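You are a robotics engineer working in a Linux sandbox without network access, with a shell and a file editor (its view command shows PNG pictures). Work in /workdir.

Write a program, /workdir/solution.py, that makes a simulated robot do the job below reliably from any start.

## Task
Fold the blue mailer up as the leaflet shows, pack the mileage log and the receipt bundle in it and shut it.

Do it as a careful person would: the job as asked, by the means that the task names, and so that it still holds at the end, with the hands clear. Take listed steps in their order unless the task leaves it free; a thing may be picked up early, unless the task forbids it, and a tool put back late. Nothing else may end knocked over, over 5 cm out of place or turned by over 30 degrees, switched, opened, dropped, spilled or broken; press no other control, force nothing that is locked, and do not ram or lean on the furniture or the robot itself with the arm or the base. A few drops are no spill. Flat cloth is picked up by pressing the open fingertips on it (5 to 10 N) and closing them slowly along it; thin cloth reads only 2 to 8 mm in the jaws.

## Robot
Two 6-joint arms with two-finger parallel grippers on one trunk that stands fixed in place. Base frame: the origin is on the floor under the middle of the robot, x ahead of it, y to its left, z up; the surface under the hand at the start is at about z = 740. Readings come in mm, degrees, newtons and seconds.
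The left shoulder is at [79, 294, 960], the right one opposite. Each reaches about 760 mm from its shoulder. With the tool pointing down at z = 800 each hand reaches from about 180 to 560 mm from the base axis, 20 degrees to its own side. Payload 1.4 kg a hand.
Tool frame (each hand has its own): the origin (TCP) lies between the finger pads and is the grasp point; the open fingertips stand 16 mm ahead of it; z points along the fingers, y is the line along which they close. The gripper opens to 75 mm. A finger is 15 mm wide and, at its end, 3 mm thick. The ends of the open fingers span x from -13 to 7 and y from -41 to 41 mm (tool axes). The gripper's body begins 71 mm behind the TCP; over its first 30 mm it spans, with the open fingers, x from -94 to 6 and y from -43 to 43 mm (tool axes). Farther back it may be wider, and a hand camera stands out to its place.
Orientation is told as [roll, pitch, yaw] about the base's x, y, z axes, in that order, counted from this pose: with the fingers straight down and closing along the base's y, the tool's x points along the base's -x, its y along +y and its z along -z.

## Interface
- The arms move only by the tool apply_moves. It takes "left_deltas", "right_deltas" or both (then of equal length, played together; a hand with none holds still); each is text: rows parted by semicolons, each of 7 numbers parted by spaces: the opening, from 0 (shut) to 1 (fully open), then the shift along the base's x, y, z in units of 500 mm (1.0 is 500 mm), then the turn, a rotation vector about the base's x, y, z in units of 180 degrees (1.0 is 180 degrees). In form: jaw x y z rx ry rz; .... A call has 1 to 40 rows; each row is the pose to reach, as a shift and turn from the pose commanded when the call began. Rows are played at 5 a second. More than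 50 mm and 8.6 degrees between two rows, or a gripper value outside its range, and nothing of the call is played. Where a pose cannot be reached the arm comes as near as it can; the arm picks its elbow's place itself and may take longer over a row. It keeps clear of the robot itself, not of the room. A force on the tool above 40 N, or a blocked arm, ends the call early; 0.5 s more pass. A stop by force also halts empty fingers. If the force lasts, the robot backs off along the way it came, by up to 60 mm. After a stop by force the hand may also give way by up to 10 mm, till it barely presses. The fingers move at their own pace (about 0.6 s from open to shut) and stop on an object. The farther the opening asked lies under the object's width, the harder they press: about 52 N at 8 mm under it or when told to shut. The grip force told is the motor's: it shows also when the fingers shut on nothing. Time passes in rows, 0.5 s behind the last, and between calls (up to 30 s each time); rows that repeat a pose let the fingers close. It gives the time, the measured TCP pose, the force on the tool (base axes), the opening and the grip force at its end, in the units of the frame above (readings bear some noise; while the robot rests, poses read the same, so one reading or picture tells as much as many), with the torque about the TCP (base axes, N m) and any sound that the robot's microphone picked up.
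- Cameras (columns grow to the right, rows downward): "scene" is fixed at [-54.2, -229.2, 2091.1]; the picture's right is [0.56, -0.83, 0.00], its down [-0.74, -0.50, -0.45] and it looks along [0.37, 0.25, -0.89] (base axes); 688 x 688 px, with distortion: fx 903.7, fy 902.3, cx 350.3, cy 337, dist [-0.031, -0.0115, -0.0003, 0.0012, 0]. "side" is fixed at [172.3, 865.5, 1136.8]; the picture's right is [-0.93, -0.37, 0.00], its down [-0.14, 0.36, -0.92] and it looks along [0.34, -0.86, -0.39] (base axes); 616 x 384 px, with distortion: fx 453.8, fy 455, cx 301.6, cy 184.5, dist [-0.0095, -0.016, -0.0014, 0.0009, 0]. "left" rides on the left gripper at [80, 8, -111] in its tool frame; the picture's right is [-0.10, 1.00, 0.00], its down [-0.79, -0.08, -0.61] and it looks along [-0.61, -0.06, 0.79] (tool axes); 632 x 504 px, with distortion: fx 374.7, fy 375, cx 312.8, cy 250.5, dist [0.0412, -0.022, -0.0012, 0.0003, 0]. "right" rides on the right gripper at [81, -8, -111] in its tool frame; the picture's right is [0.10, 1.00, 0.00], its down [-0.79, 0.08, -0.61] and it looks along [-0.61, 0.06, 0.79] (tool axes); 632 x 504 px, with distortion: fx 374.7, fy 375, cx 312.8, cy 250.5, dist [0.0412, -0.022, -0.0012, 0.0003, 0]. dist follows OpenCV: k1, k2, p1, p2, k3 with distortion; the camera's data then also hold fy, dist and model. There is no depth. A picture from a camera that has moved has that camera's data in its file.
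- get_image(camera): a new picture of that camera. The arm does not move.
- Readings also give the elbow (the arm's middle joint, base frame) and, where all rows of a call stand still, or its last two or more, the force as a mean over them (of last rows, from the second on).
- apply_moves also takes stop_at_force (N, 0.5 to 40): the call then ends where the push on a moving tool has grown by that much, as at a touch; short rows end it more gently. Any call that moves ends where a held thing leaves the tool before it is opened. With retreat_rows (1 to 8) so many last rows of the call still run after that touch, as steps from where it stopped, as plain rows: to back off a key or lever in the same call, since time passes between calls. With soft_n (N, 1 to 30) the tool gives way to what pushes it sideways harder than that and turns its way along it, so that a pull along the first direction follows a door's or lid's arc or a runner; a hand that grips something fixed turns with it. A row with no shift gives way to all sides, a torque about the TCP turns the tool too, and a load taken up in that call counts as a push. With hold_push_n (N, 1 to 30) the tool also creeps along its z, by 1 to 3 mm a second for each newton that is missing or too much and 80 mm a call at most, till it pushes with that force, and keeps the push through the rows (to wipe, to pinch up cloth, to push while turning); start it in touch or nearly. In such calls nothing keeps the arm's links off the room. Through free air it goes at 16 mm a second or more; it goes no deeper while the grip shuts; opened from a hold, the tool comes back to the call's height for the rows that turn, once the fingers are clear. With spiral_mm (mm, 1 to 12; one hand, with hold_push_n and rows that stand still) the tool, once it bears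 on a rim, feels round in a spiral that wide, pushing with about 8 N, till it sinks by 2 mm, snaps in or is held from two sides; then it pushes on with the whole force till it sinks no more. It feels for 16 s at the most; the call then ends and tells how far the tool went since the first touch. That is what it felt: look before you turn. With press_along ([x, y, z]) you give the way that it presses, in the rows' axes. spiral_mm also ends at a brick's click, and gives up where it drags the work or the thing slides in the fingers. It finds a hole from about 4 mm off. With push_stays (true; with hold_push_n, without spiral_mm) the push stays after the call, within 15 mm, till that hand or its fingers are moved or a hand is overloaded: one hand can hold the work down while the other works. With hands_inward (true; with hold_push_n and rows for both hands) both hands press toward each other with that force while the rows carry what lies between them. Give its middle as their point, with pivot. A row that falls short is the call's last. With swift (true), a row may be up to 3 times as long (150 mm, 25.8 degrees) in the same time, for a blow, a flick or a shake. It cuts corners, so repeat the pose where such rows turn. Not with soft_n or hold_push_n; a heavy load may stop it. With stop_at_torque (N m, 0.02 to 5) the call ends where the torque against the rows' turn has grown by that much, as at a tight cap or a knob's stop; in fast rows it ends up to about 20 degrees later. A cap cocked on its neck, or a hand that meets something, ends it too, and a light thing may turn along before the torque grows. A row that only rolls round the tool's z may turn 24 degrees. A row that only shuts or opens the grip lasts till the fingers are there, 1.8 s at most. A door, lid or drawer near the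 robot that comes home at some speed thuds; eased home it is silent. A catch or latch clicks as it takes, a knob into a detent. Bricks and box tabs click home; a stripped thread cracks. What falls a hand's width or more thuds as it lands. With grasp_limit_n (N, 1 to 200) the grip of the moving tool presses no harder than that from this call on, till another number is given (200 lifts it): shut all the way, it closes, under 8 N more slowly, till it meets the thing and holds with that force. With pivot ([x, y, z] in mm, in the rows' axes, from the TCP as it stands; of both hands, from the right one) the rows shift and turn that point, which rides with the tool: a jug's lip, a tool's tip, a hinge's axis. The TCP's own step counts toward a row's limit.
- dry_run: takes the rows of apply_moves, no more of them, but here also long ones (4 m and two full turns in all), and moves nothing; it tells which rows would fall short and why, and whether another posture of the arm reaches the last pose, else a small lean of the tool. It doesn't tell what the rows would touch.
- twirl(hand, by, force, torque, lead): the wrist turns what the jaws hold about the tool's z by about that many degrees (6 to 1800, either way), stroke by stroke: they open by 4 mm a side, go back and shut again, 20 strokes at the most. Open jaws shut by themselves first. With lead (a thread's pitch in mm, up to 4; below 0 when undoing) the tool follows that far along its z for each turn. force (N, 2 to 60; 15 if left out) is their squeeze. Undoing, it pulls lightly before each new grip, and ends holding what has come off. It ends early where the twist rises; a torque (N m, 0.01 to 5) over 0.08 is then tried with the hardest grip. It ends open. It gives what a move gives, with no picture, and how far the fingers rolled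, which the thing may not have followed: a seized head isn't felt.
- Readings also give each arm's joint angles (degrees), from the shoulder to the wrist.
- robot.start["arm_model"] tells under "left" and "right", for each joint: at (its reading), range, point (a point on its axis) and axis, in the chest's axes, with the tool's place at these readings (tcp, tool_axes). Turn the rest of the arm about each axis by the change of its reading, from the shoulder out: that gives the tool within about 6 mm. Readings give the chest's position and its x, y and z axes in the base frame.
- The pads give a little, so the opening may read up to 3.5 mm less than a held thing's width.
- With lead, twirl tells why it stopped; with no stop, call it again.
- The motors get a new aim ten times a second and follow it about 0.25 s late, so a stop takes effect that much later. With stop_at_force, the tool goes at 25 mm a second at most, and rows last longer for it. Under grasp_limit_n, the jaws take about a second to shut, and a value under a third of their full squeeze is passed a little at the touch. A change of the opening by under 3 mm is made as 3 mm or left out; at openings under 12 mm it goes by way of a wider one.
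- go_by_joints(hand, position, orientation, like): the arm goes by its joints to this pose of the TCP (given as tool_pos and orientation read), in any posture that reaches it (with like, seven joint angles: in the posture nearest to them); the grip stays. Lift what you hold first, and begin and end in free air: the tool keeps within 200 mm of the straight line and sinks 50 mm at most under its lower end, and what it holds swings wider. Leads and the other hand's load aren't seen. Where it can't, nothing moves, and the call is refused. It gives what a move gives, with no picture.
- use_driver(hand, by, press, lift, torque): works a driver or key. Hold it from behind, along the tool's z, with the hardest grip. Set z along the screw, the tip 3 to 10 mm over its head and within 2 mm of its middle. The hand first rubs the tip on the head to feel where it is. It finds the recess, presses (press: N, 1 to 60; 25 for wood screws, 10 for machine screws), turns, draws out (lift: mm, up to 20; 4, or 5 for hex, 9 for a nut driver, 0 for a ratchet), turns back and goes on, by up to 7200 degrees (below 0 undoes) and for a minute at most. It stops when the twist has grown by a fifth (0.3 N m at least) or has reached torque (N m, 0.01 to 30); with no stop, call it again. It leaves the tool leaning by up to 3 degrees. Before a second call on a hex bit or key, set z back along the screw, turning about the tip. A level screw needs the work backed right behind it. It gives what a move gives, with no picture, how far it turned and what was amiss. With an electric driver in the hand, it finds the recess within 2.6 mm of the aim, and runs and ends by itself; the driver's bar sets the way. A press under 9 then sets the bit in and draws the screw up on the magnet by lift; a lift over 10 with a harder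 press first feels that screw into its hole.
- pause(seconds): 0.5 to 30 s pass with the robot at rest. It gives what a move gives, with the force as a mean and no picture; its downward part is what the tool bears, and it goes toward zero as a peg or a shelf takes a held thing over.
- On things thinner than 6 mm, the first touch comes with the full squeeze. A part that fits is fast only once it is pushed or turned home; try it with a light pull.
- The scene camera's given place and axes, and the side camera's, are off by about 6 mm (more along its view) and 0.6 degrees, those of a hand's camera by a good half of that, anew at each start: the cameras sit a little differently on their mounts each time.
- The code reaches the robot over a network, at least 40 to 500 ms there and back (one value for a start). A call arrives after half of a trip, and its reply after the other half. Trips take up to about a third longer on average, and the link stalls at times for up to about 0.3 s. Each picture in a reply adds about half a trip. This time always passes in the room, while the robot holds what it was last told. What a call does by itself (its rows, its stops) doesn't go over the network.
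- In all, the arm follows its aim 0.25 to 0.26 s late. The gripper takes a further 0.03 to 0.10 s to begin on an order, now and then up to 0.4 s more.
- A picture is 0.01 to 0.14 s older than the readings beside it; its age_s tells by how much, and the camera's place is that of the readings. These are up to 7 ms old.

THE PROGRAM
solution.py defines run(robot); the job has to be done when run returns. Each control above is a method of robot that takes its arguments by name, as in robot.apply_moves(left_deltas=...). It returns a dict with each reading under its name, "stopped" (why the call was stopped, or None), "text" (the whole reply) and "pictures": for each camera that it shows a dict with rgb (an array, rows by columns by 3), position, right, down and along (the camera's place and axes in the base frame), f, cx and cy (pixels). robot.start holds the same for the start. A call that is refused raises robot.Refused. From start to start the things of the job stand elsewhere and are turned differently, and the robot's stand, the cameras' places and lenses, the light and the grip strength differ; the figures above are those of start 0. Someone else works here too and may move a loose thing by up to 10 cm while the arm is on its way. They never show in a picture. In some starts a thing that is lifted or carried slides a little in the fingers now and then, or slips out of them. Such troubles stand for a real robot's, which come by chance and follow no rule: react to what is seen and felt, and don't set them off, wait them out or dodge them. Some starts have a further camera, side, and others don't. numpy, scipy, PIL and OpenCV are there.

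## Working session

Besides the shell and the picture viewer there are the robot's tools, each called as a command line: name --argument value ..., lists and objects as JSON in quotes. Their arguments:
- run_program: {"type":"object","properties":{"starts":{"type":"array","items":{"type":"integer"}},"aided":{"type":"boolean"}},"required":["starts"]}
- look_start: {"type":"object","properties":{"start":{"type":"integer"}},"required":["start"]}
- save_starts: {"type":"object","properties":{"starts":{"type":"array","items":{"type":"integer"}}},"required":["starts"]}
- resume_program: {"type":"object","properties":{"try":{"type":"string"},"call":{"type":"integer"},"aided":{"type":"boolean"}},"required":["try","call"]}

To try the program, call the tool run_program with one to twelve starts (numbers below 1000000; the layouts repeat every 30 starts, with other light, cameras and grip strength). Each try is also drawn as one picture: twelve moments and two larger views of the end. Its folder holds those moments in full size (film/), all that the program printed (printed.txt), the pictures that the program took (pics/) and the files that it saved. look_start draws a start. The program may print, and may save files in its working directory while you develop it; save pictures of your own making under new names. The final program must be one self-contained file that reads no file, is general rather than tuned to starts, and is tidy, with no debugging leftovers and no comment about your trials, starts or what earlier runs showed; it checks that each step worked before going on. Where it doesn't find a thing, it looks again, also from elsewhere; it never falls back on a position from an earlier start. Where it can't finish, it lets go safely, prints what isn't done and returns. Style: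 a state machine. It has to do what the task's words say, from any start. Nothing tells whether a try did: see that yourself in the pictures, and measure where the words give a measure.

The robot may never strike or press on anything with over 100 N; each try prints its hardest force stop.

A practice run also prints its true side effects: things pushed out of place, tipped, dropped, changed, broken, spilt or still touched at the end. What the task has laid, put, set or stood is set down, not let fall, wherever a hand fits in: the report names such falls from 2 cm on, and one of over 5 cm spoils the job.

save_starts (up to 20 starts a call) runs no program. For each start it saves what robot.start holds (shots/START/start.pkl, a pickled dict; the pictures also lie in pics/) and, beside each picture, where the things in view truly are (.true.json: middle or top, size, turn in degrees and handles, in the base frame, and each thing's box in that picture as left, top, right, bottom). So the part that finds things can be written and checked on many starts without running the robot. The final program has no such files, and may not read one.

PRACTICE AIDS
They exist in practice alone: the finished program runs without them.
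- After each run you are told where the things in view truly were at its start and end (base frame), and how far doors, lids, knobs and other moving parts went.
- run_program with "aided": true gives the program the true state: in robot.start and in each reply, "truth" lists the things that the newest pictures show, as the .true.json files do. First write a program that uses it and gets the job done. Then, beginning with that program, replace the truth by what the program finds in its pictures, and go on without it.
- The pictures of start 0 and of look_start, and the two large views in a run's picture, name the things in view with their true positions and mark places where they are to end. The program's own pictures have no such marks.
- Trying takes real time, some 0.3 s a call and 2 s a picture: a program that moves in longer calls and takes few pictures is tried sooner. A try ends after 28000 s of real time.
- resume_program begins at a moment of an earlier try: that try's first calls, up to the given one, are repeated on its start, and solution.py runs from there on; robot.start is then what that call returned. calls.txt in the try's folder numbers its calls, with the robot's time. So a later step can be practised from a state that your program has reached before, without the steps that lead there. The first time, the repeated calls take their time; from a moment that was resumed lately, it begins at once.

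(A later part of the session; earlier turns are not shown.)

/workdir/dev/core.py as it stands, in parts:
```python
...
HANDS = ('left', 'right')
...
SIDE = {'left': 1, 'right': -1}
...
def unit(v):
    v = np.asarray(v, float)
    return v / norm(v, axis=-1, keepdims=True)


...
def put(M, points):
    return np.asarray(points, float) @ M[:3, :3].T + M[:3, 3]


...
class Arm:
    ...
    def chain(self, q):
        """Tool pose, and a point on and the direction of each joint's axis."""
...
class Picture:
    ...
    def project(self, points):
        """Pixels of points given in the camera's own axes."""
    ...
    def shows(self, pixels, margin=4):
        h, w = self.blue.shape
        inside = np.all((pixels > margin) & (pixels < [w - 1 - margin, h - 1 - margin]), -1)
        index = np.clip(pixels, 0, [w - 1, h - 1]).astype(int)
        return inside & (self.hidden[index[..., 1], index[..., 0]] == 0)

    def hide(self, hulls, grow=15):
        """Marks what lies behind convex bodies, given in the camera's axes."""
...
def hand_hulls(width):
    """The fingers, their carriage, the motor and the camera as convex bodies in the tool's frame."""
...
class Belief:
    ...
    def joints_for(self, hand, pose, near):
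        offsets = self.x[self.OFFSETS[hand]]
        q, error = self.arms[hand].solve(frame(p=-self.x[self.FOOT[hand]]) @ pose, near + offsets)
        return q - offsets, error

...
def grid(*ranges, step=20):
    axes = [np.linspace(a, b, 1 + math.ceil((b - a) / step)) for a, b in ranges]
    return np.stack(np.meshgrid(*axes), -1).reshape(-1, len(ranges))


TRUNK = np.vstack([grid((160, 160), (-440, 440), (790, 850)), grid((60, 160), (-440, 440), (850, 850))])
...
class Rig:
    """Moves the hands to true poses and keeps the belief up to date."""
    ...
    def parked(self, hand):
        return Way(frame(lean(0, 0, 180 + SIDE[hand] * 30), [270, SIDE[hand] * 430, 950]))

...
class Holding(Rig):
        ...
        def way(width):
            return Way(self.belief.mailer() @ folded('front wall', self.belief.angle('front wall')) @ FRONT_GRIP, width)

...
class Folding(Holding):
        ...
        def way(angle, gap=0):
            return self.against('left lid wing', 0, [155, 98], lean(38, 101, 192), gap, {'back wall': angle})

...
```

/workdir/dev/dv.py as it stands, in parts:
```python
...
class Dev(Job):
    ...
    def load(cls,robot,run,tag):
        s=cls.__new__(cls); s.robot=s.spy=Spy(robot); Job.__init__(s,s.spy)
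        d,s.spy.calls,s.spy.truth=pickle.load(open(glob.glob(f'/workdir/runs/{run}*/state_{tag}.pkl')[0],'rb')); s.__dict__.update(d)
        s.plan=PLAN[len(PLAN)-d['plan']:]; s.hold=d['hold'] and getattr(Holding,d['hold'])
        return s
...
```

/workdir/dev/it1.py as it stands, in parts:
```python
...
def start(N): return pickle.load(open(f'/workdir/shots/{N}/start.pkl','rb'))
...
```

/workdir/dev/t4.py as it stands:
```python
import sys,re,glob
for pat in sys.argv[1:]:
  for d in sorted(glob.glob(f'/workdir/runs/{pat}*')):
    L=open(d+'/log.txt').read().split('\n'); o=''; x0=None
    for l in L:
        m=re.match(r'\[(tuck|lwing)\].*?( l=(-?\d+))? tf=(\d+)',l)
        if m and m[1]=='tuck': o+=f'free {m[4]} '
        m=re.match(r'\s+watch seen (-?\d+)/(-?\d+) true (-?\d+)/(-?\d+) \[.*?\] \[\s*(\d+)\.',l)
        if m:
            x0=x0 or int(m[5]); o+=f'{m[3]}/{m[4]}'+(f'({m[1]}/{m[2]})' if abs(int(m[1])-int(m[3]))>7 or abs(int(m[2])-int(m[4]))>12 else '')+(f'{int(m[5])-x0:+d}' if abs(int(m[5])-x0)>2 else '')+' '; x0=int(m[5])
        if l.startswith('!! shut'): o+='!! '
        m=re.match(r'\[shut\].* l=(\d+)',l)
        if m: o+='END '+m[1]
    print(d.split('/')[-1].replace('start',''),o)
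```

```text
truly, at the end (base frame, mm): blue mailer middle [401.0, 139.0, 741.0], turned -81.0 degrees; mileage log middle [410.0, 133.0, 751.0], turned -81.0 degrees; blue mailer inside top [405.0, 140.0, 743.0], turned -81.0 degrees; receipt bundle middle [410.0, 136.0, 767.0], turned -84.0 degrees; blue mailer left wall top middle [389.0, 219.0, 796.0], turned to 93.0 degrees (shut 90.0, open 0.0); blue mailer left front ear middle [362.0, 214.0, 768.0], turned to 89.4 degrees (shut 90.0, open 0.0); blue mailer left outer wall middle [388.0, 222.0, 769.0], turned to 89.5 degrees (shut 90.0, open 0.0); blue mailer left inner wall middle [389.0, 215.0, 769.0], turned to 86.3 degrees (shut 90.0, open 0.0); blue mailer left lid wing middle [391.0, 210.0, 775.0], turned to 91.5 degrees (shut 90.0, open 0.0); blue mailer left back ear middle [414.0, 222.0, 767.0], turned to 89.4 degrees (shut 90.0, open 0.0); records tray middle [350.0, -149.0, 745.0], turned -115.0 degrees; blue mailer lid middle [401.0, 139.0, 794.0], turned to 91.5 degrees (shut 90.0, open 0.0); blue mailer front wall middle [355.0, 132.0, 769.0], turned to 89.1 degrees (shut 90.0, open 0.0); blue mailer tuck flap middle [357.0, 133.0, 768.0], turned to 88.0 degrees (shut 90.0, open 0.0); blue mailer back wall middle [446.0, 146.0, 769.0], turned to 91.4 degrees (shut 90.0, open 0.0); blue mailer right wall top middle [413.0, 60.0, 796.0], turned to 94.8 degrees (shut 90.0, open 0.0)
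truly, parts that move: blue mailer left back ear turns from 90 (shut) to 0 (open) degrees: 0 at the start, -60.6 to 154 on the way, 89.4 at the end; blue mailer left outer wall turns from 90 (shut) to 0 (open) degrees: -0 at the start, -2.2 to 90.4 on the way, 89.5 at the end; blue mailer left wall top turns from 90 (shut) to 0 (open) degrees: -0 at the start, -4 to 98.8 on the way, 93 at the end; blue mailer back wall turns from 90 (shut) to 0 (open) degrees: -0 at the start, -0.3 to 154.2 on the way, 91.4 at the end; blue mailer left inner wall turns from 90 (shut) to 0 (open) degrees: -0 at the start, -0 to 111.5 on the way, 86.3 at the end; blue mailer left front ear turns from 90 (shut) to 0 (open) degrees: -0 at the start, -0 to 154.6 on the way, 89.4 at the end; blue mailer left lid wing turns from 90 (shut) to 0 (open) degrees: 0 at the start, -0.2 to 156.6 on the way, 91.5 at the end; blue mailer front wall turns from 90 (shut) to 0 (open) degrees: 0 at the start, 0 to 102.8 on the way, 89.1 at the end

start 76: the program ran to its end; ended at 774 s after 371 calls; force stops 0; side effects: none; picture: runs/159_start76/film.png
truly, at the start (base frame, mm): blue mailer middle [379.0, -19.0, 741.0], turned -63.0 degrees; mileage log middle [396.0, -375.0, 752.0], turned 102.0 degrees; blue mailer inside top [382.0, -17.0, 743.0], turned -63.0 degrees; receipt bundle middle [495.0, -360.0, 752.0], turned 93.0 degrees; blue mailer left front ear middle [269.0, 37.0, 741.0], turned to -0.0 degrees (shut 90.0, open 0.0); blue mailer left outer wall middle [328.0, 80.0, 741.0], turned to -0.0 degrees (shut 90.0, open 0.0); blue mailer front wall middle [313.0, -53.0, 741.0], turned to 0.0 degrees (shut 90.0, open 0.0); blue mailer left wall top middle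 [314.0, 107.0, 741.0], turned to -0.0 degrees (shut 90.0, open 0.0); blue mailer left inner wall middle [301.0, 134.0, 741.0], turned to -0.0 degrees (shut 90.0, open 0.0); blue mailer left back ear middle [398.0, 103.0, 741.0], turned to 0.0 degrees (shut 90.0, open 0.0); blue mailer back wall middle [445.0, 14.0, 741.0], turned to -0.0 degrees (shut 90.0, open 0.0); blue mailer right front ear middle [360.0, -141.0, 741.0], turned to -0.0 degrees (shut 90.0, open 0.0); blue mailer right outer wall middle [429.0, -118.0, 741.0], turned to -0.0 degrees (shut 90.0, open 0.0); blue mailer left lid wing middle [468.0, 129.0, 741.0], turned to 0.0 degrees (shut 90.0, open 0.0); blue mailer right back ear middle [489.0, -75.0, 741.0], turned to 0.0 degrees (shut 90.0, open 0.0); blue mailer lid middle [509.0, 47.0, 741.0], turned to -0.0 degrees (shut 90.0, open 0.0)
truly, at the end (base frame, mm): blue mailer middle [395.0, 134.0, 741.0], turned -81.0 degrees; mileage log middle [409.0, 130.0, 751.0], turned -81.0 degrees; blue mailer inside top [399.0, 135.0, 743.0], turned -81.0 degrees; receipt bundle middle [399.0, 131.0, 767.0], turned -83.0 degrees; records tray middle [446.0, -367.0, 745.0], turned 98.0 degrees; blue mailer left wall top middle [383.0, 214.0, 796.0], turned to 93.8 degrees (shut 90.0, open 0.0); blue mailer left front ear middle [357.0, 209.0, 768.0], turned to 89.4 degrees (shut 90.0, open 0.0); blue mailer left outer wall middle [383.0, 217.0, 769.0], turned to 89.5 degrees (shut 90.0, open 0.0); blue mailer left inner wall middle [384.0, 210.0, 769.0], turned to 85.4 degrees (shut 90.0, open 0.0); blue mailer left lid wing middle [386.0, 206.0, 775.0], turned to 89.3 degrees (shut 90.0, open 0.0); blue mailer left back ear middle [409.0, 217.0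, 767.0], turned to 89.4 degrees (shut 90.0, open 0.0); blue mailer lid middle [396.0, 134.0, 794.0], turned to 91.5 degrees (shut 90.0, open 0.0); blue mailer front wall middle [349.0, 127.0, 769.0], turned to 89.1 degrees (shut 90.0, open 0.0); blue mailer tuck flap middle [352.0, 128.0, 768.0], turned to 88.0 degrees (shut 90.0, open 0.0); blue mailer back wall middle [441.0, 141.0, 769.0], turned to 91.4 degrees (shut 90.0, open 0.0); blue mailer right wall top middle [407.0, 55.0, 796.0], turned to 94.4 degrees (shut 90.0, open 0.0)
truly, parts that move: blue mailer left front ear turns from 90 (shut) to 0 (open) degrees: -0 at the start, -0 to 157.6 on the way, 89.4 at the end; blue mailer left outer wall turns from 90 (shut) to 0 (open) degrees: -0 at the start, -2.3 to 90.4 on the way, 89.5 at the end; blue mailer front wall turns from 90 (shut) to 0 (open) degrees: 0 at the start, -0.2 to 102.1 on the way, 89.1 at the end; blue mailer left wall top turns from 90 (shut) to 0 (open) degrees: -0 at the start, -1.4 to 98.9 on the way, 93.8 at the end; blue mailer left inner wall turns from 90 (shut) to 0 (open) degrees: -0 at the start, -0.2 to 111.8 on the way, 85.4 at the end; blue mailer left back ear turns from 90 (shut) to 0 (open) degrees: 0 at the start, -60.7 to 154.6 on the way, 89.4 at the end; blue mailer back wall turns from 90 (shut) to 0 (open) degrees: -0 at the start, -0.6 to 154.8 on the way, 91.4 at the end; blue mailer right front ear turns from 90 (shut) to 0 (open) degrees: -0 at the start, -0 to 157 on the way, 89.4 at the end

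start 77: the program ran to its end; ended at 883 s after 375 calls; force stops 0; side effects: none; picture: runs/159_start77/film.png
truly, at the start (base frame, mm): blue mailer middle [277.0, 133.0, 741.0], turned -118.0 degrees; mileage log middle [271.0, -155.0, 752.0], turned 58.0 degrees; blue mailer inside top [280.0, 131.0, 743.0], turned -118.0 degrees; receipt bundle middle [351.0, -214.0, 752.0], turned 49.0 degrees; blue mailer left back ear middle [388.0, 187.0, 741.0], turned to 0.0 degrees (shut 90.0, open 0.0); blue mailer left outer wall middle [329.0, 231.0, 741.0], turned to -0.0 degrees (shut 90.0, open 0.0); blue mailer left wall top middle [344.0, 258.0, 741.0], turned to -0.0 degrees (shut 90.0, open 0.0); blue mailer back wall middle [342.0, 98.0, 741.0], turned to -0.0 degrees (shut 90.0, open 0.0); blue mailer left lid wing middle [449.0, 144.0, 741.0], turned to 0.0 degrees (shut 90.0, open 0.0); blue mailer left inner wall middle [358.0, 284.0, 741.0], turned to -0.0 degrees (shut 90.0, open 0.0); blue mailer left front ear middle [260.0, 255.0, 741.0], turned to -0.0 degrees (shut 90.0, open 0.0); blue mailer lid middle [405.0, 64.0, 741.0], turned to -0.0 degrees (shut 90.0, open 0.0); blue mailer front wall middle [212.0, 168.0, 741.0], turned to 0.0 degrees (shut 90.0, open 0.0); blue mailer right back ear middle [293.0, 11.0, 741.0], turned to 0.0 degrees (shut 90.0, open 0.0); blue mailer tuck flap middle [466.0, 31.0, 741.0], turned to -0.0 degrees (shut 90.0, open 0.0); blue mailer right outer wall middle [224.0, 35.0, 741.0], turned to -0.0 degrees (shut 90.0, open 0.0)
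truly, at the end (base frame, mm): blue mailer middle [393.0, 137.0, 741.0], turned -80.0 degrees; mileage log middle [405.0, 135.0, 751.0], turned 100.0 degrees; blue mailer inside top [396.0, 138.0, 743.0], turned -80.0 degrees; receipt bundle middle [405.0, 132.0, 767.0], turned 101.0 degrees; blue mailer left wall top middle [378.0, 216.0, 796.0], turned to 94.7 degrees (shut 90.0, open 0.0); blue mailer left front ear middle [352.0, 211.0, 768.0], turned to 89.4 degrees (shut 90.0, open 0.0); blue mailer left outer wall middle [378.0, 219.0, 769.0], turned to 89.5 degrees (shut 90.0, open 0.0); blue mailer left inner wall middle [379.0, 212.0, 769.0], turned to 84.6 degrees (shut 90.0, open 0.0); blue mailer left lid wing middle [382.0, 206.0, 775.0], turned to 95.7 degrees (shut 90.0, open 0.0); blue mailer left back ear middle [404.0, 221.0, 767.0], turned to 89.4 degrees (shut 90.0, open 0.0); records tray middle [311.0, -185.0, 745.0], turned 54.0 degrees; blue mailer lid middle [393.0, 137.0, 794.0], turned to 91.5 degrees (shut 90.0, open 0.0); blue mailer front wall middle [346.0, 129.0, 769.0], turned to 89.1 degrees (shut 90.0, open 0.0); blue mailer tuck flap middle [349.0, 130.0, 768.0], turned to 88.0 degrees (shut 90.0, open 0.0); blue mailer back wall middle [438.0, 145.0, 769.0], turned to 91.4 degrees (shut 90.0, open 0.0); mailer leaflet middle [634.0, 282.0, 873.0], turned -96.0 degrees
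truly, parts that move: blue mailer left back ear turns from 90 (shut) to 0 (open) degrees: 0 at the start, -55.9 to 159.2 on the way, 89.4 at the end; blue mailer left outer wall turns from 90 (shut) to 0 (open) degrees: -0 at the start, -3.6 to 90.5 on the way, 89.5 at the end; blue mailer left wall top turns from 90 (shut) to 0 (open) degrees: -0 at the start, -1.7 to 98.9 on the way, 94.7 at the end; blue mailer back wall turns from 90 (shut) to 0 (open) degrees: -0 at the start, -0.4 to 153.1 on the way, 91.4 at the end; blue mailer left lid wing turns from 90 (shut) to 0 (open) degrees: 0 at the start, 0 to 161.8 on the way, 95.7 at the end; blue mailer left inner wall turns from 90 (shut) to 0 (open) degrees: -0 at the start, -0.4 to 111.2 on the way, 84.6 at the end; blue mailer left front ear turns from 90 (shut) to 0 (open) degrees: -0 at the start, -0 to 160.2 on the way, 89.4 at the end; blue mailer lid turns from 90 (shut) to 0 (open) degrees: -0 at the start, -2.7 to 91.5 on the way, 91.5 at the end

start 78: the program ran to its end; ended at 761 s after 381 calls; force stops 0; side effects: none; picture: runs/159_start78/film.png
truly, at the start (base frame, mm): blue mailer middle [243.0, 121.0, 741.0], turned -85.0 degrees; mileage log middle [384.0, -210.0, 752.0], turned 105.0 degrees; blue mailer inside top [247.0, 121.0, 743.0], turned -85.0 degrees; receipt bundle middle [483.0, -191.0, 752.0], turned 96.0 degrees; blue mailer back wall middle [317.0, 128.0, 741.0], turned to -0.0 degrees (shut 90.0, open 0.0); blue mailer right back ear middle [324.0, 28.0, 741.0], turned to 0.0 degrees (shut 90.0, open 0.0); blue mailer lid middle [389.0, 134.0, 741.0], turned to -0.0 degrees (shut 90.0, open 0.0); blue mailer right lid wing middle [397.0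, 43.0, 741.0], turned to 0.0 degrees (shut 90.0, open 0.0); blue mailer right outer wall middle [253.0, 10.0, 741.0], turned to -0.0 degrees (shut 90.0, open 0.0); blue mailer right wall top middle [256.0, -21.0, 741.0], turned to -0.0 degrees (shut 90.0, open 0.0); blue mailer left back ear middle [306.0, 227.0, 741.0], turned to 0.0 degrees (shut 90.0, open 0.0); blue mailer left lid wing middle [380.0, 226.0, 741.0], turned to 0.0 degrees (shut 90.0, open 0.0); blue mailer tuck flap middle [457.0, 141.0, 741.0], turned to -0.0 degrees (shut 90.0, open 0.0); blue mailer front wall middle [170.0, 114.0, 741.0], turned to 0.0 degrees (shut 90.0, open 0.0); blue mailer right inner wall middle [259.0, -50.0, 741.0], turned to -0.0 degrees (shut 90.0, open 0.0); blue mailer right front ear middle [180.0, 15.0, 741.0], turned to -0.0 degrees (shut 90.0, open 0.0)
truly, at the end (base frame, mm): blue mailer middle [391.0, 136.0, 741.0], turned -79.0 degrees; blue mailer inside top [395.0, 137.0, 743.0], turned -79.0 degrees; receipt bundle middle [397.0, 131.0, 767.0], turned 101.0 degrees; blue mailer left wall top middle [376.0, 215.0, 796.0], turned to 94.7 degrees (shut 90.0, open 0.0); blue mailer left front ear middle [350.0, 210.0, 768.0], turned to 89.4 degrees (shut 90.0, open 0.0); blue mailer left outer wall middle [375.0, 219.0, 769.0], turned to 89.5 degrees (shut 90.0, open 0.0); blue mailer left inner wall middle [377.0, 212.0, 769.0], turned to 84.5 degrees (shut 90.0, open 0.0); blue mailer left lid wing middle [379.0, 206.0, 775.0], turned to 95.4 degrees (shut 90.0, open 0.0); blue mailer left back ear middle [402.0, 220.0, 767.0], turned to 89.4 degrees (shut 90.0, open 0.0); records tray middle [433.0, -201.0, 745.0], turned 101.0 degrees; blue mailer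 lid middle [391.0, 137.0, 794.0], turned to 91.5 degrees (shut 90.0, open 0.0); blue mailer front wall middle [345.0, 128.0, 769.0], turned to 89.1 degrees (shut 90.0, open 0.0); blue mailer tuck flap middle [348.0, 128.0, 768.0], turned to 88.0 degrees (shut 90.0, open 0.0); blue mailer back wall middle [436.0, 145.0, 769.0], turned to 91.4 degrees (shut 90.0, open 0.0); blue mailer right wall top middle [406.0, 58.0, 796.0], turned to 94.8 degrees (shut 90.0, open 0.0); blue mailer right lid wing middle [405.0, 67.0, 775.0], turned to 92.0 degrees (shut 90.0, open 0.0)
truly, parts that move: blue mailer back wall turns from 90 (shut) to 0 (open) degrees: -0 at the start, -0.5 to 153 on the way, 91.4 at the end; blue mailer right back ear turns from 90 (shut) to 0 (open) degrees: 0 at the start, -52.7 to 151.7 on the way, 89.4 at the end; blue mailer lid turns from 90 (shut) to 0 (open) degrees: -0 at the start, -4.3 to 91.5 on the way, 91.5 at the end; blue mailer right lid wing turns from 90 (shut) to 0 (open) degrees: 0 at the start, 0 to 156.5 on the way, 92 at the end; blue mailer right outer wall turns from 90 (shut) to 0 (open) degrees: -0 at the start, -2.5 to 90.4 on the way, 89.5 at the end; blue mailer right wall top turns from 90 (shut) to 0 (open) degrees: -0 at the start, -0 to 99.4 on the way, 94.8 at the end; blue mailer left back ear turns from 90 (shut) to 0 (open) degrees: 0 at the start, -52.7 to 152.1 on the way, 89.4 at the end; blue mailer left lid wing turns from 90 (shut) to 0 (open) degrees: 0 at the start, 0 to 162.5 on the way, 95.4 at the end
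```

```bash
cd /workdir; ./bo 159 14 | grep -v "LEFT'\]" | cut -c1-150; python3 dev/t4.py 159_ | cut -c1-330
```

```text
== 159_start67
!! shut work work>work>shut_lid>enter_tuck call 338 snap 90
Trouble in trying to shut the lid: the lid does not come down
!! shut work work>work>shut_lid>enter_tuck>_watch_lid>watch_lid>fit_lid call 361 snap 102
Trouble in trying to shut the lid: the cameras do not show the lid where it should be
!! shut take_hold take_hold>stand_to_shut>stand_at>pinch_front>move>move>order_for call 378 snap 109
Trouble in trying to shut the lid: the right hand cannot reach [423. 126. 806.]
!! shut take_hold take_hold>stand_to_shut>stand_at>pinch_front>go call 392 snap 114
Trouble in trying to shut the lid: the right hand finds no clear way to [423. 123. 841.]
!! shut take_hold take_hold>stand_to_shut>stand_at>pinch_front>go call 403 snap 119
Trouble in trying to shut the lid: the right hand finds no clear way to [422. 122. 841.]
Not done: shut the lid
== 159_start68
!! shut work work>work>shut_lid>enter_tuck call 362 snap 100
Trouble in trying to shut the lid: the lid does not come down
!! shut work work>work>shut_lid>enter_tuck>move>move>order_for call 411 snap 128
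Trouble in trying to shut the lid: the left hand cannot reach [301. 185. 876.]
   >> 834.1 ["left hand out of reach, approached as far as the arm can: row 3 (row 3: the arm would meet the robot's body; short by 4.0 mm and 2.0 deg
   >> 844.2 ["left hand out of reach, approached as far as the arm can: row 2 (row 2: the arm would meet the robot's body; short by 5.0 mm and 2.0 deg
   >> 845.1 ["left hand out of reach, approached as far as the arm can: row 1 (row 1: the arm would meet the robot's body; short by 5.0 mm and 2.0 deg
   >> 847.6 ["left hand out of reach, approached as far as the arm can: row 1 (row 1: the arm would meet the robot's body; short by 4.0 mm and 1.0 deg
   >> 848.5 ["left hand out of reach, approached as far as the arm can: row 1 (row 1: the arm would meet the robot's body; short by 4.0 mm and 1.0 deg
!! shut work work>work>shut_lid>enter_tuck call 484 snap 170
Trouble in trying to shut the lid: the lid does not come down
!! shut work work>work>shut_lid>view_lid>fit_lid call 497 snap 176
Trouble in trying to shut the lid: the cameras do not show the lid where it should be
== 159_start69 t=882 l=92t=95
== 159_start70 t=786 l=92t=94
== 159_start71 t=764 l=92t=95
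== 159_start72
!! llock work work>work>lock_wall>seat_tab>flatten_wall call 131 snap 32
Trouble in trying to lock the left side: the jaws do not flatten the wall
!! llock work work>work>lock_wall>seat_tab>flatten_wall call 155 snap 37
Trouble in trying to lock the left side: the jaws do not flatten the wall
!! llock work work>work>lock_wall>seat_tab>flatten_wall call 182 snap 42
Trouble in trying to lock the left side: the jaws do not flatten the wall
== 159_start73 t=709 l=92t=94
== 159_start74
!! bw search search>search>calibrate call 23 snap 10
Trouble in trying to fold up the back wall: the blank has been moved
!! bw search search>search>calibrate call 49 snap 23
Trouble in trying to fold up the back wall: the blank has been moved
!! bw search search>search>calibrate call 75 snap 36
Trouble in trying to fold up the back wall: the blank has been moved
!! bw search search>search>calibrate call 101 snap 49
Trouble in trying to fold up the back wall: the blank has been moved
!! bw search search>search>calibrate call 127 snap 62
Trouble in trying to fold up the back wall: the blank has been moved
Not done: fold up the back wall, fold up the front wall, turn in the left ears, raise the left side, right the back wall, lock the left side, turn in 
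== 159_start75 t=715 l=92t=93
== 159_start76 t=774 l=92t=94
== 159_start77 t=882 l=92t=95
== 159_start78 t=761 l=92t=95
!! lears work work>work call 99 snap 25
Trouble in trying to turn in the left ears: the check fails
159_67 free 55 15/96 26/96 36/94 56/90+12 !! 49/73+40 !! !! !! !! 
159_68 free 69 8/110 10/116 14/120-5 14/120-10 -2/141-17 -4/139-33 -4/137(-3/121)-34 -4/137(18/116)-12 !! 6/112+30 10/116 15/119 9/120-19 -4/85(-9/127)-5 -4/85(-18/127)-20 -4/85(-27/127)-35 -5/84(-29/128)-13 -5/84(-30/128) -5/84(-37/130) !! 7/108+4 9/114 14/116 18/117 13/133 17/132 24/133 26/133 26/133 27/133 28/133 28/133 28/13
159_69 free 62 12/100 14/104 20/107 22/120-3 34/128 44/129 54/129 64/129+3 END 92
159_70 free 64 11/102 15/105 23/105 30/105 30/115 40/122(50/119) 49/123 58/123 65/122+3 END 92
159_71 free 66 9/107 15/112 21/113 21/129-4 31/131 40/131 50/131 61/130 66/129 END 92
159_72 
159_73 free 58 10/105 16/108 22/108 30/108 34/121 45/130 54/130 62/129 69/128 END 92
159_74 
159_75 free 56 13/98 22/99 29/99 37/117 37/125 44/129 53/129 60/130+3 66/130+4 END 92
159_76 free 59 14/98 24/99 29/114 36/132 46/130 55/130 64/130 END 92
159_77 free 70 10/106 14/110 19/113 26/113 27/126 38/127 47/127 58/127 70/125 END 92
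159_78 free 57 13/102 20/104 27/103 32/122 42/126 52/126 60/126 69/126 END 92
```

```bash
cd /workdir/dev; cat ov.py | head -40; python3 - <<'E'
import pickle,glob,numpy as np
from dv import *
for n in (1,8,9):
    f=glob.glob(f'/workdir/runs/159_start74/snap_{n:03d}*')[0]; d=pickle.load(open(f,'rb')); print(f[-20:],d['tag'],d['anchor'][:3,3],d['x'][30:42],d['truth']['blue mailer']['centre'])
E
python3 ov.py 159_start74:9 8 7
```

```text
"""overlay of the stored belief, refitted, on snaps: ov.py run n1 n2 ..."""
import sys,glob,pickle,cv2,numpy as np,os
from core import *
def arms_of(run):
    N=int(run.split('start')[-1]); st=pickle.load(open(sorted(glob.glob(run+'/state_*.pkl') or glob.glob(f'/workdir/runs/*start{N}/state_*.pkl'))[0],'rb'))[0]; return st['arms']
def load(run,n):
    p=pickle.load(open(glob.glob(f'{run}/snap_{n:03d}_*.pkl')[0],'rb'))
    pic=Picture(p['cam'],p); pic.joints,pic.mount,pic.width=p.get('joints'),p.get('mount'),p.get('width')
    if 'hidden' in p: pic.hidden=np.unpackbits(p['hidden'])[:pic.blue.size].reshape(pic.blue.shape)
    b=Belief(arms_of(run)); b.x,b.cov,b.anchor,b.root=p['x'].copy(),p['cov'].copy(),p['anchor'].copy(),p['root']
    b.slack=p.get('slack',np.where(abs(b.x[Belief.FOLDS])<1,.1,np.where(abs(b.x[Belief.FOLDS]-90)<1.5,1.5,5)))
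    if pic.name in HANDS: b.last_joints={pic.name:pic.joints+30}
    return p,pic,b
def draw(pic,b,tag=''):
    e,_=b.edges(pic,b.camera(pic),b.mailer(),b.angles())
    im=np.ascontiguousarray(pic.rgb[...,::-1]); im=(255*(im/255.)**.8).astype(np.uint8); im[pic.hidden>0]=im[pic.hidden>0]*.6+[0,0,60]
    if len(e.panel):
        off,found=find_edges(pic.blue,e.pixels,e.normals,np.full(len(e.panel),4.))
        for u,ok in zip(e.pixels,found&(abs(off)<2)): cv2.circle(im,tuple(u.round().astype(int)),2,(0,255,0) if ok else (0,0,255),-1)
    if pic.name in HANDS: im=np.ascontiguousarray(im[::-1,::-1])
    else:
        u=pic.project(put(inv(b.camera(pic)),b.mailer()[:3,3])); k=2.2
        im=cv2.warpAffine(im,np.array([[k,0,316-k*u[0]],[0,k,252-k*u[1]]]),(632,504),flags=cv2.INTER_CUBIC)
    cv2.putText(im,tag,(4,18),0,.55,(0,0,0),3);cv2.putText(im,tag,(4,18),0,.55,(0,255,255),1); return im
def show(ims,cols=3,w=520):
    ims=[cv2.resize(i,(w,int(w*.8)),interpolation=cv2.INTER_AREA) for i in ims]; cols=min(cols,len(ims))
    while len(ims)%cols: ims.append(ims[0]*0)
    cv2.imwrite('/workdir/pics/v.png',np.vstack([np.hstack(ims[i:i+cols]) for i in range(0,len(ims),cols)]))
def rdir(r): return sorted(glob.glob('/workdir/runs/'+r+'*'))[-1]
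if __name__=='__main__':
    ims=[]
    for a in sys.argv[1:]:
        if ':' in a: r,a=a.split(':'); run=rdir(r)
        p,pic,b=load(run,int(a)); b,(d,m)=b.after(pic,25); ims.append(draw(pic,b,f'{a} {p["cam"]} {m}/{d} {p["tag"]}'))
    show(ims)
4/snap_001_scene.pkl  [0. 0. 0.] [0. 0. 0. 0. 0. 0. 0. 0. 0. 0. 0. 0.] [242.0, 129.0, 741.0]
4/snap_008_right.pkl  [243.1 128.1 740. ] [0. 0. 0. 0. 0. 0. 0. 0. 0. 0. 0. 0.] [242.0, 129.0, 741.0]
4/snap_009_scene.pkl  [242.2 126.6 740. ] [0. 0. 0. 0. 0. 0. 0. 0. 0. 0. 0. 0.] [242.0, 129.0, 741.0]
```

View /workdir/pics/v.png

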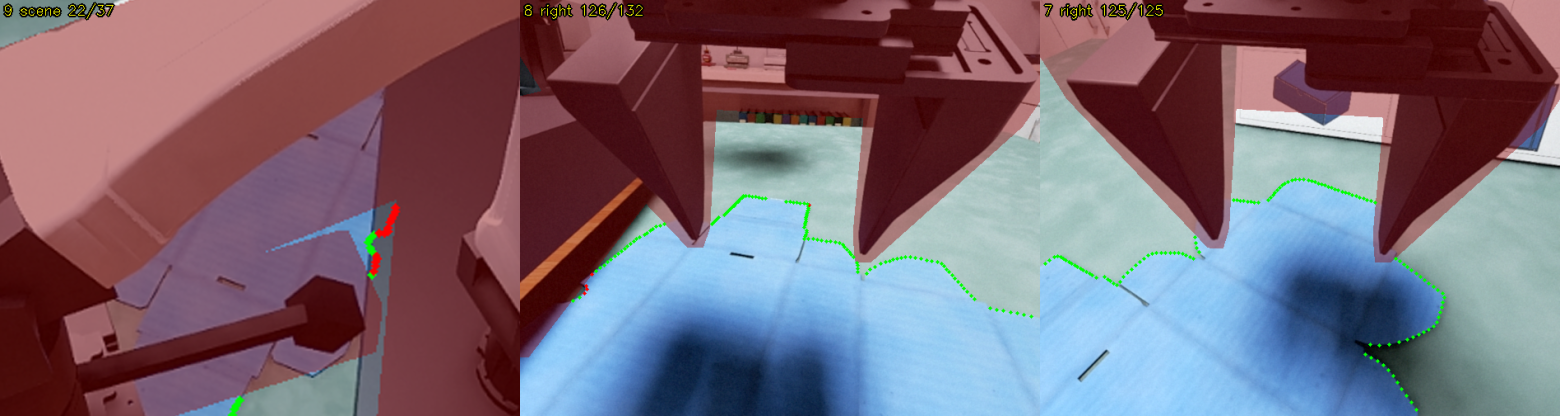

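```bash
cd /workdir/dev; python3 - <<'E'
import pickle,glob,numpy as np,cv2
ims=[]
for n in (1,9):
    f=glob.glob(f'/workdir/runs/159_start74/snap_{n:03d}*')[0]; d=pickle.load(open(f,'rb')); ims.append(d['rgb'][...,::-1]); print(d['position'],d['f'],d['rgb'].shape)
cv2.imwrite('/workdir/pics/v.png',np.hstack(ims))
rows=[]
for f in sorted(glob.glob('/workdir/shots/*/start.pkl')):
    s=pickle.load(open(f,'rb')); p=s['pictures']['scene']; rows.append((int(f.split('/')[-2])%30,int(f.split('/')[-2]),np.round(p['position']).astype(int).tolist()))
rows.sort(); print(len(rows)); print(' '.join(f'{a}:{c}' for a,b,c in rows if b>=100 and b<130 or a==14))
E
```

```text
[ 193.4  621.3 1481.8] 615.7 (688, 688, 3)
[ 193.4  621.3 1481.8] 615.7 (688, 688, 3)
130
0:[551, 133, 2177] 1:[186, -325, 1783] 2:[555, 181, 2119] 3:[709, -64, 1781] 4:[142, -78, 1751] 5:[142, -3, 1745] 6:[140, -240, 1736] 7:[656, 278, 2147] 8:[-24, -226, 2225] 9:[154, -93, 1807] 10:[936, 78, 1476] 11:[109, -162, 1815] 12:[255, 261, 1754] 13:[555, 192, 1712] 14:[31, -49, 1731] 14:[119, -58, 1753] 14:[136, -308, 1704] 14:[109, -191, 1785] 14:[136, -97, 1753] 15:[46, -34, 2051] 16:[605, 114, 2139] 17:[400, 294, 1791] 18:[431, -399, 1809] 19:[62, -145, 1721] 20:[266, -283, 1821] 21:[57, -177, 1778] 22:[90, -354, 1821] 23:[359, -233, 2070] 24:[65, -24, 1722] 25:[66, -330, 1732] 26:[484, 148, 1710] 27:[574, -186, 1854] 28:[137, -377, 2144] 29:[111, 89, 1769]
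```

View /workdir/pics/v.png

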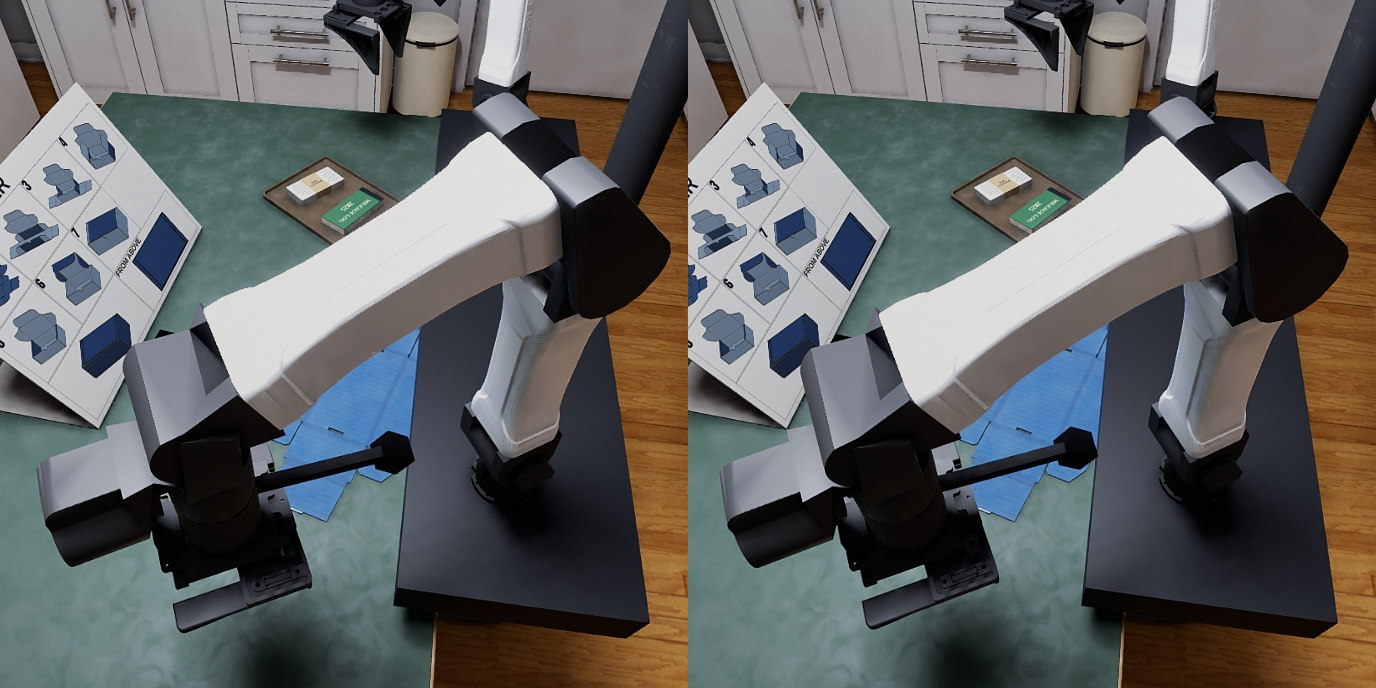

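```bash
cd /workdir/dev; sed -n 1,165p ../src/a_geom.py | grep -n "def \|^class\|^[A-Z_]* =" | cut -c1-140; sed -n 1,75p ../src/c_vision.py
```

```text
15:TABLE = 740.0
16:HANDS = ('left', 'right')
17:OTHER = {'left': 'right', 'right': 'left'}
18:SIDE = {'left': 1, 'right': -1}
22:class Trouble(Exception):
26:class Lost(Trouble):
32:def sin(a):
36:def cos(a):
40:def unit(v):
45:def rot(vector):
49:def rotvec(R):
53:def frame(R=None, p=None):
62:def about(point, vector):
67:def put(M, points):
71:def between(A, B, s):
75:def blend(table, key):
80:def apart(A, B):
84:def heading(v):
88:def flat(x, y, yaw, z=TABLE):
92:def squared_up(R):
97:DOWN = np.diag([-1.0, 1.0, -1.0])
100:def from_rpy(rpy):
104:def to_rpy(pose):
111:JOINTS = [0, 1, 3, 4, 5, 6]
112:SERVO_STIFFNESS = np.array([80, 80, 80, 10, 10, 10.0])  # N m per radian
113:TIP = np.array([1.0, 0.0, 16.0])
116:class Arm:
119:    def __init__(self, model, chest):
126:    def chain(self, q):
135:    def forward(self, q):
138:    def solve(self, pose, near):
146:    def descend(self, pose, q):
157:    def spare(self, q):
161:    def give(self, q, force, at):

# ---------------------------------------------------------------- pictures

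class Picture:
    def __init__(self, name, data):
        self.name, self.rgb = name, np.asarray(data['rgb'])
        self.pose = frame(squared_up(np.array([data['right'], data['down'], data['along']], float).T), data['position'])
        self.focal = np.array([data['f'], data.get('fy', data['f'])], float)
        self.centre = np.array([data['cx'], data['cy']], float)
        self.dist = np.array(data.get('dist', [0] * 5), float)
        r, g, b = np.moveaxis(self.rgb.astype(np.float32), 2, 0)
        # Where blue card is overexposed, its blue is restored from its red.
        b = b + np.clip((b - 242) / 8, 0, 1) * np.clip((g - r - 42) / 18, 0, 1) * np.maximum(0, 2.05 * r - b)
        light = 2 * b + g + r
        blue = (2 * b - g - r - 0.04 * light) / (cv2.GaussianBlur(light, (0, 0), 3) + 40)
        self.blue = cv2.GaussianBlur(np.maximum(blue, -0.05), (0, 0), 0.7)
        self.hidden = np.zeros(self.blue.shape, np.uint8)
        self.joints = self.mount = self.width = None

    def project(self, points):
        """Pixels of points given in the camera's own axes."""
        z = np.maximum(points[..., 2], 1e-3)
        x, y = points[..., 0] / z, points[..., 1] / z
        k1, k2, p1, p2, k3 = self.dist
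        r2 = np.minimum(x * x + y * y, 2.0)
        g = 1 + r2 * (k1 + r2 * (k2 + r2 * k3))
        return self.centre + self.focal * np.stack([x * g + 2 * p1 * x * y + p2 * (r2 + 2 * x * x),
                                                    y * g + 2 * p2 * x * y + p1 * (r2 + 2 * y * y)], -1)

    def shows(self, pixels, margin=4):
        h, w = self.blue.shape
        inside = np.all((pixels > margin) & (pixels < [w - 1 - margin, h - 1 - margin]), -1)
        index = np.clip(pixels, 0, [w - 1, h - 1]).astype(int)
        return inside & (self.hidden[index[..., 1], index[..., 0]] == 0)

    def hide(self, hulls, grow=15):
        """Marks what lies behind convex bodies, given in the camera's axes."""
        mask = np.zeros_like(self.hidden)
        for hull in hulls:
            hull = hull[hull[:, 2] > 5]
            if len(hull):
                cv2.fillConvexPoly(mask, cv2.convexHull(np.clip(self.project(hull), -3e3, 3e3).astype(np.int32)), 1)
        self.hidden |= cv2.dilate(mask, np.ones((grow, grow), np.uint8))


def sample(image, pixels):
    pixels = pixels.astype(np.float32)
    return cv2.remap(image, pixels[..., 0], pixels[..., 1], cv2.INTER_LINEAR, borderMode=cv2.BORDER_REPLICATE)


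def edge_response(image, pixels, normals, radius):
    """How much the image falls off across each edge at offsets from -radius to radius, and its value beyond."""
    offsets = np.arange(-radius - 2, radius + 3.0)
    line = pixels[:, None] + normals[:, None] * offsets[:, None]
    along = (normals[:, ::-1] * [-2, 2])[:, None]
    profile = (sample(image, line - along) + sample(image, line) + sample(image, line + along)) / 3
    beyond = (profile[:, 3:-1] + profile[:, 4:]) / 2
    return (profile[:, :-4] + profile[:, 1:-3]) / 2 - beyond, np.minimum(profile[:, 3:-1], profile[:, 4:])


def find_edges(image, pixels, normals, radii):
    """Offset of the best step from blue to not blue along each normal, and whether there is one."""
    radius = int(radii.max()) + 1
    step, beyond = edge_response(image, pixels, normals, radius)
    far = np.arange(-radius, radius + 1) / radii[:, None]
    score = np.where((np.abs(far) <= 1) & (beyond < 0.16), np.minimum(step, 0.3) * (1 - 0.5 * far ** 2), 0)
    score[:, 1:-1] *= (step[:, 1:-1] >= step[:, :-2]) & (step[:, 1:-1] >= step[:, 2:])
    best, rows = score[:, 1:-1].argmax(1) + 1, np.arange(len(pixels))
    a, b, c = step[rows, best - 1], step[rows, best], step[rows, best + 1]
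    return best - radius + np.clip(0.5 * (a - c) / np.minimum(a - 2 * b + c, -1e-6), -1, 1), score[rows, best] > 0.05


def hand_hulls(width):
    """The fingers, their carriage, the motor and the camera as convex bodies in the tool's frame."""
    finger = [(6, 0, 16), (6, 2, 16), (-5, 0, 16), (-5, 2, 16), (6, 0, -58), (6, 24, -58), (-70, 0, -45), (-70, 18, -45),
```

```bash
cd /workdir/dev; cat > sv1.py <<'E'
import pickle,glob,numpy as np
from core import *
def starts():
    for f in sorted(glob.glob('/workdir/shots/*/start.pkl'),key=lambda f:int(f.split('/')[-2])):
        s=pickle.load(open(f,'rb')); yield int(f.split('/')[-2]),s['pictures']['scene'],s
    for n in range(31,79):
        g=glob.glob(f'/workdir/runs/*_start{n}/snap_001_scene.pkl')
        if g: yield n,pickle.load(open(g[0],'rb')),None
class R: pass
s0=pickle.load(open('/workdir/shots/100/start.pkl','rb')); r=R(); r.start=s0; rig=Rig(r)
def hulls(hand,way):
    q=rig.belief.joints_for(hand,way.pose,np.array([SIDE[hand]*-30,5,105,68,88,0.]))[0]
    joints=rig.arms[hand].chain(q)[1]; ball=unit([v for v in itertools.product((-1,0,1),repeat=3) if any(v)])
    return [np.vstack([a+45*ball,b+45*ball]) for a,b in zip(joints,joints[1:])]+[put(way.pose,h) for h in hand_hulls(0)]
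WORK=grid((290,450),(50,230),(740,860),step=40)
def hidden(p,ways):
    pic=Picture('scene',p); back=inv(pic.pose)
    for hand,w in ways.items(): pic.hide([put(back,h) for h in hulls(hand,w)],3)
    pic.hide([put(back,TRUNK)],3)
    return 1-pic.shows(pic.project(put(back,WORK))).mean()
if __name__=='__main__':
    rows=[(hidden(p,{h:rig.parked(h) for h in HANDS}),n,np.round(p['position']).astype(int).tolist()) for n,p,_ in starts()]
    rows.sort(reverse=True); print(len(rows)); print(' '.join(f'{n}:{h:.2f}{c}' for h,n,c in rows[:30]))
    print([(n,c) for h,n,c in rows if c[2]<1650])
E
python3 sv1.py
```

```text
177
160:0.97[228, 798, 1379] 74:0.97[193, 621, 1482] 3:0.55[29, 712, 1880] 159:0.47[-1416, 1636, 2333] 61:0.36[-1, 656, 1434] 150:0.16[-368, -953, 2069] 198:0.00[903, 456, 1408] 197:0.00[160, -188, 1907] 196:0.00[144, -295, 1806] 195:0.00[293, 334, 1685] 194:0.00[136, -97, 1753] 193:0.00[488, -31, 2181] 192:0.00[612, -435, 1849] 191:0.00[275, 290, 1777] 190:0.00[327, 416, 2082] 189:0.00[167, -126, 1761] 188:0.00[387, 289, 2128] 187:0.00[58, -656, 1961] 186:0.00[520, 246, 2099] 185:0.00[118, 7, 1740] 184:0.00[396, 255, 1702] 183:0.00[412, 181, 2165] 182:0.00[657, 87, 2145] 181:0.00[267, -167, 1744] 180:0.00[110, -137, 1788] 179:0.00[76, 139, 1772] 178:0.00[3, -156, 2116] 177:0.00[63, -150, 1836] 176:0.00[510, 140, 1708] 175:0.00[587, 163, 2100]
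[(160, [228, 798, 1379]), (74, [193, 621, 1482]), (61, [-1, 656, 1434]), (198, [903, 456, 1408]), (142, [802, -428, 1631]), (130, [655, 447, 1596]), (100, [936, 78, 1476]), (70, [978, 263, 1381]), (52, [638, -766, 1485]), (40, [844, 440, 1452]), (8, [1310, -722, 1642])]
```

```bash
cd /workdir; awk '/CP pre_lears/,0' runs/159_start72/log.txt | cut -c1-235 | head -42
```

```text
CP pre_lears call 88 t 205.4
  look 21 left 75/77 at [374.5 242.2 741.5] 10 tilt 0 fw=89 bw=83 lbe=-29 rbe=-39 | TRUE box [369, 247, 741] 11 tilt 0 fw=88 bw=84 lbe=-30 rbe=-37 
  look 22 left 118/127 at [374.1 240.8 741.5] 10 tilt 0 fw=88 bw=78 lbe=93 rbe=-39 | TRUE box [369, 247, 741] 11 tilt 0 fw=88 bw=78 lbe=93 
  look 23 left 137/178 at [373.  240.3 741.5] 10 tilt 0 fw=88 bw=77 lbe=92 rbe=-39 | TRUE box [369, 247, 741] 11 tilt 0 fw=88 bw=78 lbe=93 rbe=-37 
  look 24 left 88/95 at [373.9 240.7 741.5] 10 tilt 0 fw=88 bw=78 lfe=90 lbe=93 rbe=-39 | TRUE box [369, 247, 741] 11 tilt 0 fw=88 bw=78 lfe=94 lbe=93 rbe=-37 
[lears] t=258 box [369, 247, 741] 11 tilt 0 fw=88 bw=78 lfe=94 lbe=93 rbe=-37
CP pre_lraise call 102 t 257.5
  look 26 scene 283/290 at [352.6 109.4 839.9] 13 tilt 19 fw=47 bw=80 lfe=91 lbe=93 rbe=-41 | TRUE box [348, 114, 843] 14 tilt 19 fw=44 bw=81 lfe=94 lbe=93 rbe=-37 
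  look 27 left 112/124 at [353.  108.7 840.9] 13 tilt 19 fw=47 bw=78 lfe=91 lbe=93 rbe=-40 | TRUE box [348, 114, 843] 14 tilt 19 fw=44 bw=81 lfe=94 rbe=-37 
  look 28 left 122/146 at [373.6 239.1 741.5] 4 tilt 0 fw=88 bw=81 lfe=91 lbe=93 low=41 rbe=-40 | TRUE box [368, 243, 742] 4 tilt 0 fw=88 bw=81 lfe=94 low=40 liw=1 rbe=-37 
[lraise] t=287 box [368, 243, 742] 4 tilt 0 fw=88 bw=81 lfe=94 low=40 liw=1 rbe=-37
CP pre_rbw call 115 t 287.0
  look 30 left 160/177 at [374.  237.9 741.5] 4 tilt 0 fw=88 bw=93 lfe=92 lbe=92 low=41 rbe=-40 | TRUE box [368, 243, 742] 4 tilt 0 fw=88 bw=93 l=1 lfe=94 liw=1 rbe=-37 
[rbw] t=298 box [368, 243, 742] 4 tilt 0 fw=88 bw=93 l=1 lfe=94 liw=1 rbe=-37
CP pre_llock call 120 t 297.9
  flat left t=324.2 cmd=6.0 w=6.0 G=0.1 Fz=-0.2 tip=[-18.2  81.4  32.8] clicks=0
  flat left t=329.8 cmd=6.0 w=6.0 G=0.0 Fz=-0.1 tip=[-17.2  80.6  32.6] clicks=0
  flat left t=334.9 cmd=6.0 w=5.0 G=0.1 Fz=-0.3 tip=[-18.   81.8  32.1] clicks=0
!! llock work work>work>lock_wall>seat_tab>flatten_wall call 131 snap 32
[TROUBLE] t=335 box [387, 211, 741] -1 tilt 0 fw=88 bw=80 lfe=94 lbe=93 llw=4 low=84 lwt=6 liw=10 rbe=-37
CP trouble135 call 135 t 334.9
Trouble in trying to lock the left side: the jaws do not flatten the wall
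CP pre_llock_139 call 139 t 345.7
  look 36 left 97/128 at [392.8 206.1 741.5] -1 tilt 0 fw=86 bw=81 lfe=91 lbe=92 low=50 lwt=57 liw=54 rbe=-40 | TRUE box [387, 211, 741] -1 tilt 0 fw=88 bw=80 lfe=94 low=51 lwt=4 liw=9 rbe=-37 | ERR lwt+53 liw+45
   >> 371.1 ['stopped in row 7 (left hand): LEFT']
  flat left t=374.3 cmd=6.0 w=5.5 G=28.7 Fz=6.2 tip=[-20.6  85.8  36.1] clicks=0
   >> 378.8 ['stopped in row 7 (left hand): LEFT']
  flat left t=381.9 cmd=6.0 w=5.7 G=16.7 Fz=3.8 tip=[-18.3  87.5  36.7] clicks=0
  flat left t=387.6 cmd=6.0 w=5.5 G=48.0 Fz=5.2 tip=[-16.9  87.6  36.5] clicks=0
!! llock work work>work>lock_wall>seat_tab>flatten_wall call 155 snap 37
[TROUBLE] t=388 box [392, 217, 741] -1 tilt 0 fw=85 bw=80 lfe=90 lbe=93 llw=4 low=90 lwt=4 liw=3 rbe=-37
CP trouble159 call 159 t 387.6
Trouble in trying to lock the left side: the jaws do not flatten the wall
CP pre_llock_164 call 164 t 399.6
  look 41 left 116/152 at [396.2 213.  741.5] 1 tilt 0 fw=86 bw=81 lfe=87 lbe=92 low=52 lwt=49 liw=49 rbe=-40 | TRUE box [391, 218, 741] 0 tilt 0 fw=86 bw=80 lfe=90 lbe=93 llw=4 low=51 lwt=13 liw=8 rbe=-37 | ERR lwt+36 liw+41
   >> 424.3 ['stopped in row 7 (left hand): LEFT']
  flat left t=427.4 cmd=6.0 w=5.7 G=17.8 Fz=4.1 tip=[-19.4  84.   36.2] clicks=0
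   >> 432.0 ['stopped in row 8 (left hand): LEFT']
  flat left t=435.5 cmd=6.0 w=5.2 G=45.1 Fz=3.9 tip=[-18.5  84.4  36.3] clicks=0
   >> 440.6 ['stopped in row 8 (left hand): LEFT']
  flat left t=443.5 cmd=6.0 w=5.5 G=30.5 Fz=3.6 tip=[-16.6  85.3  36.4] clicks=0
!! llock work work>work>lock_wall>seat_tab>flatten_wall call 182 snap 42
```

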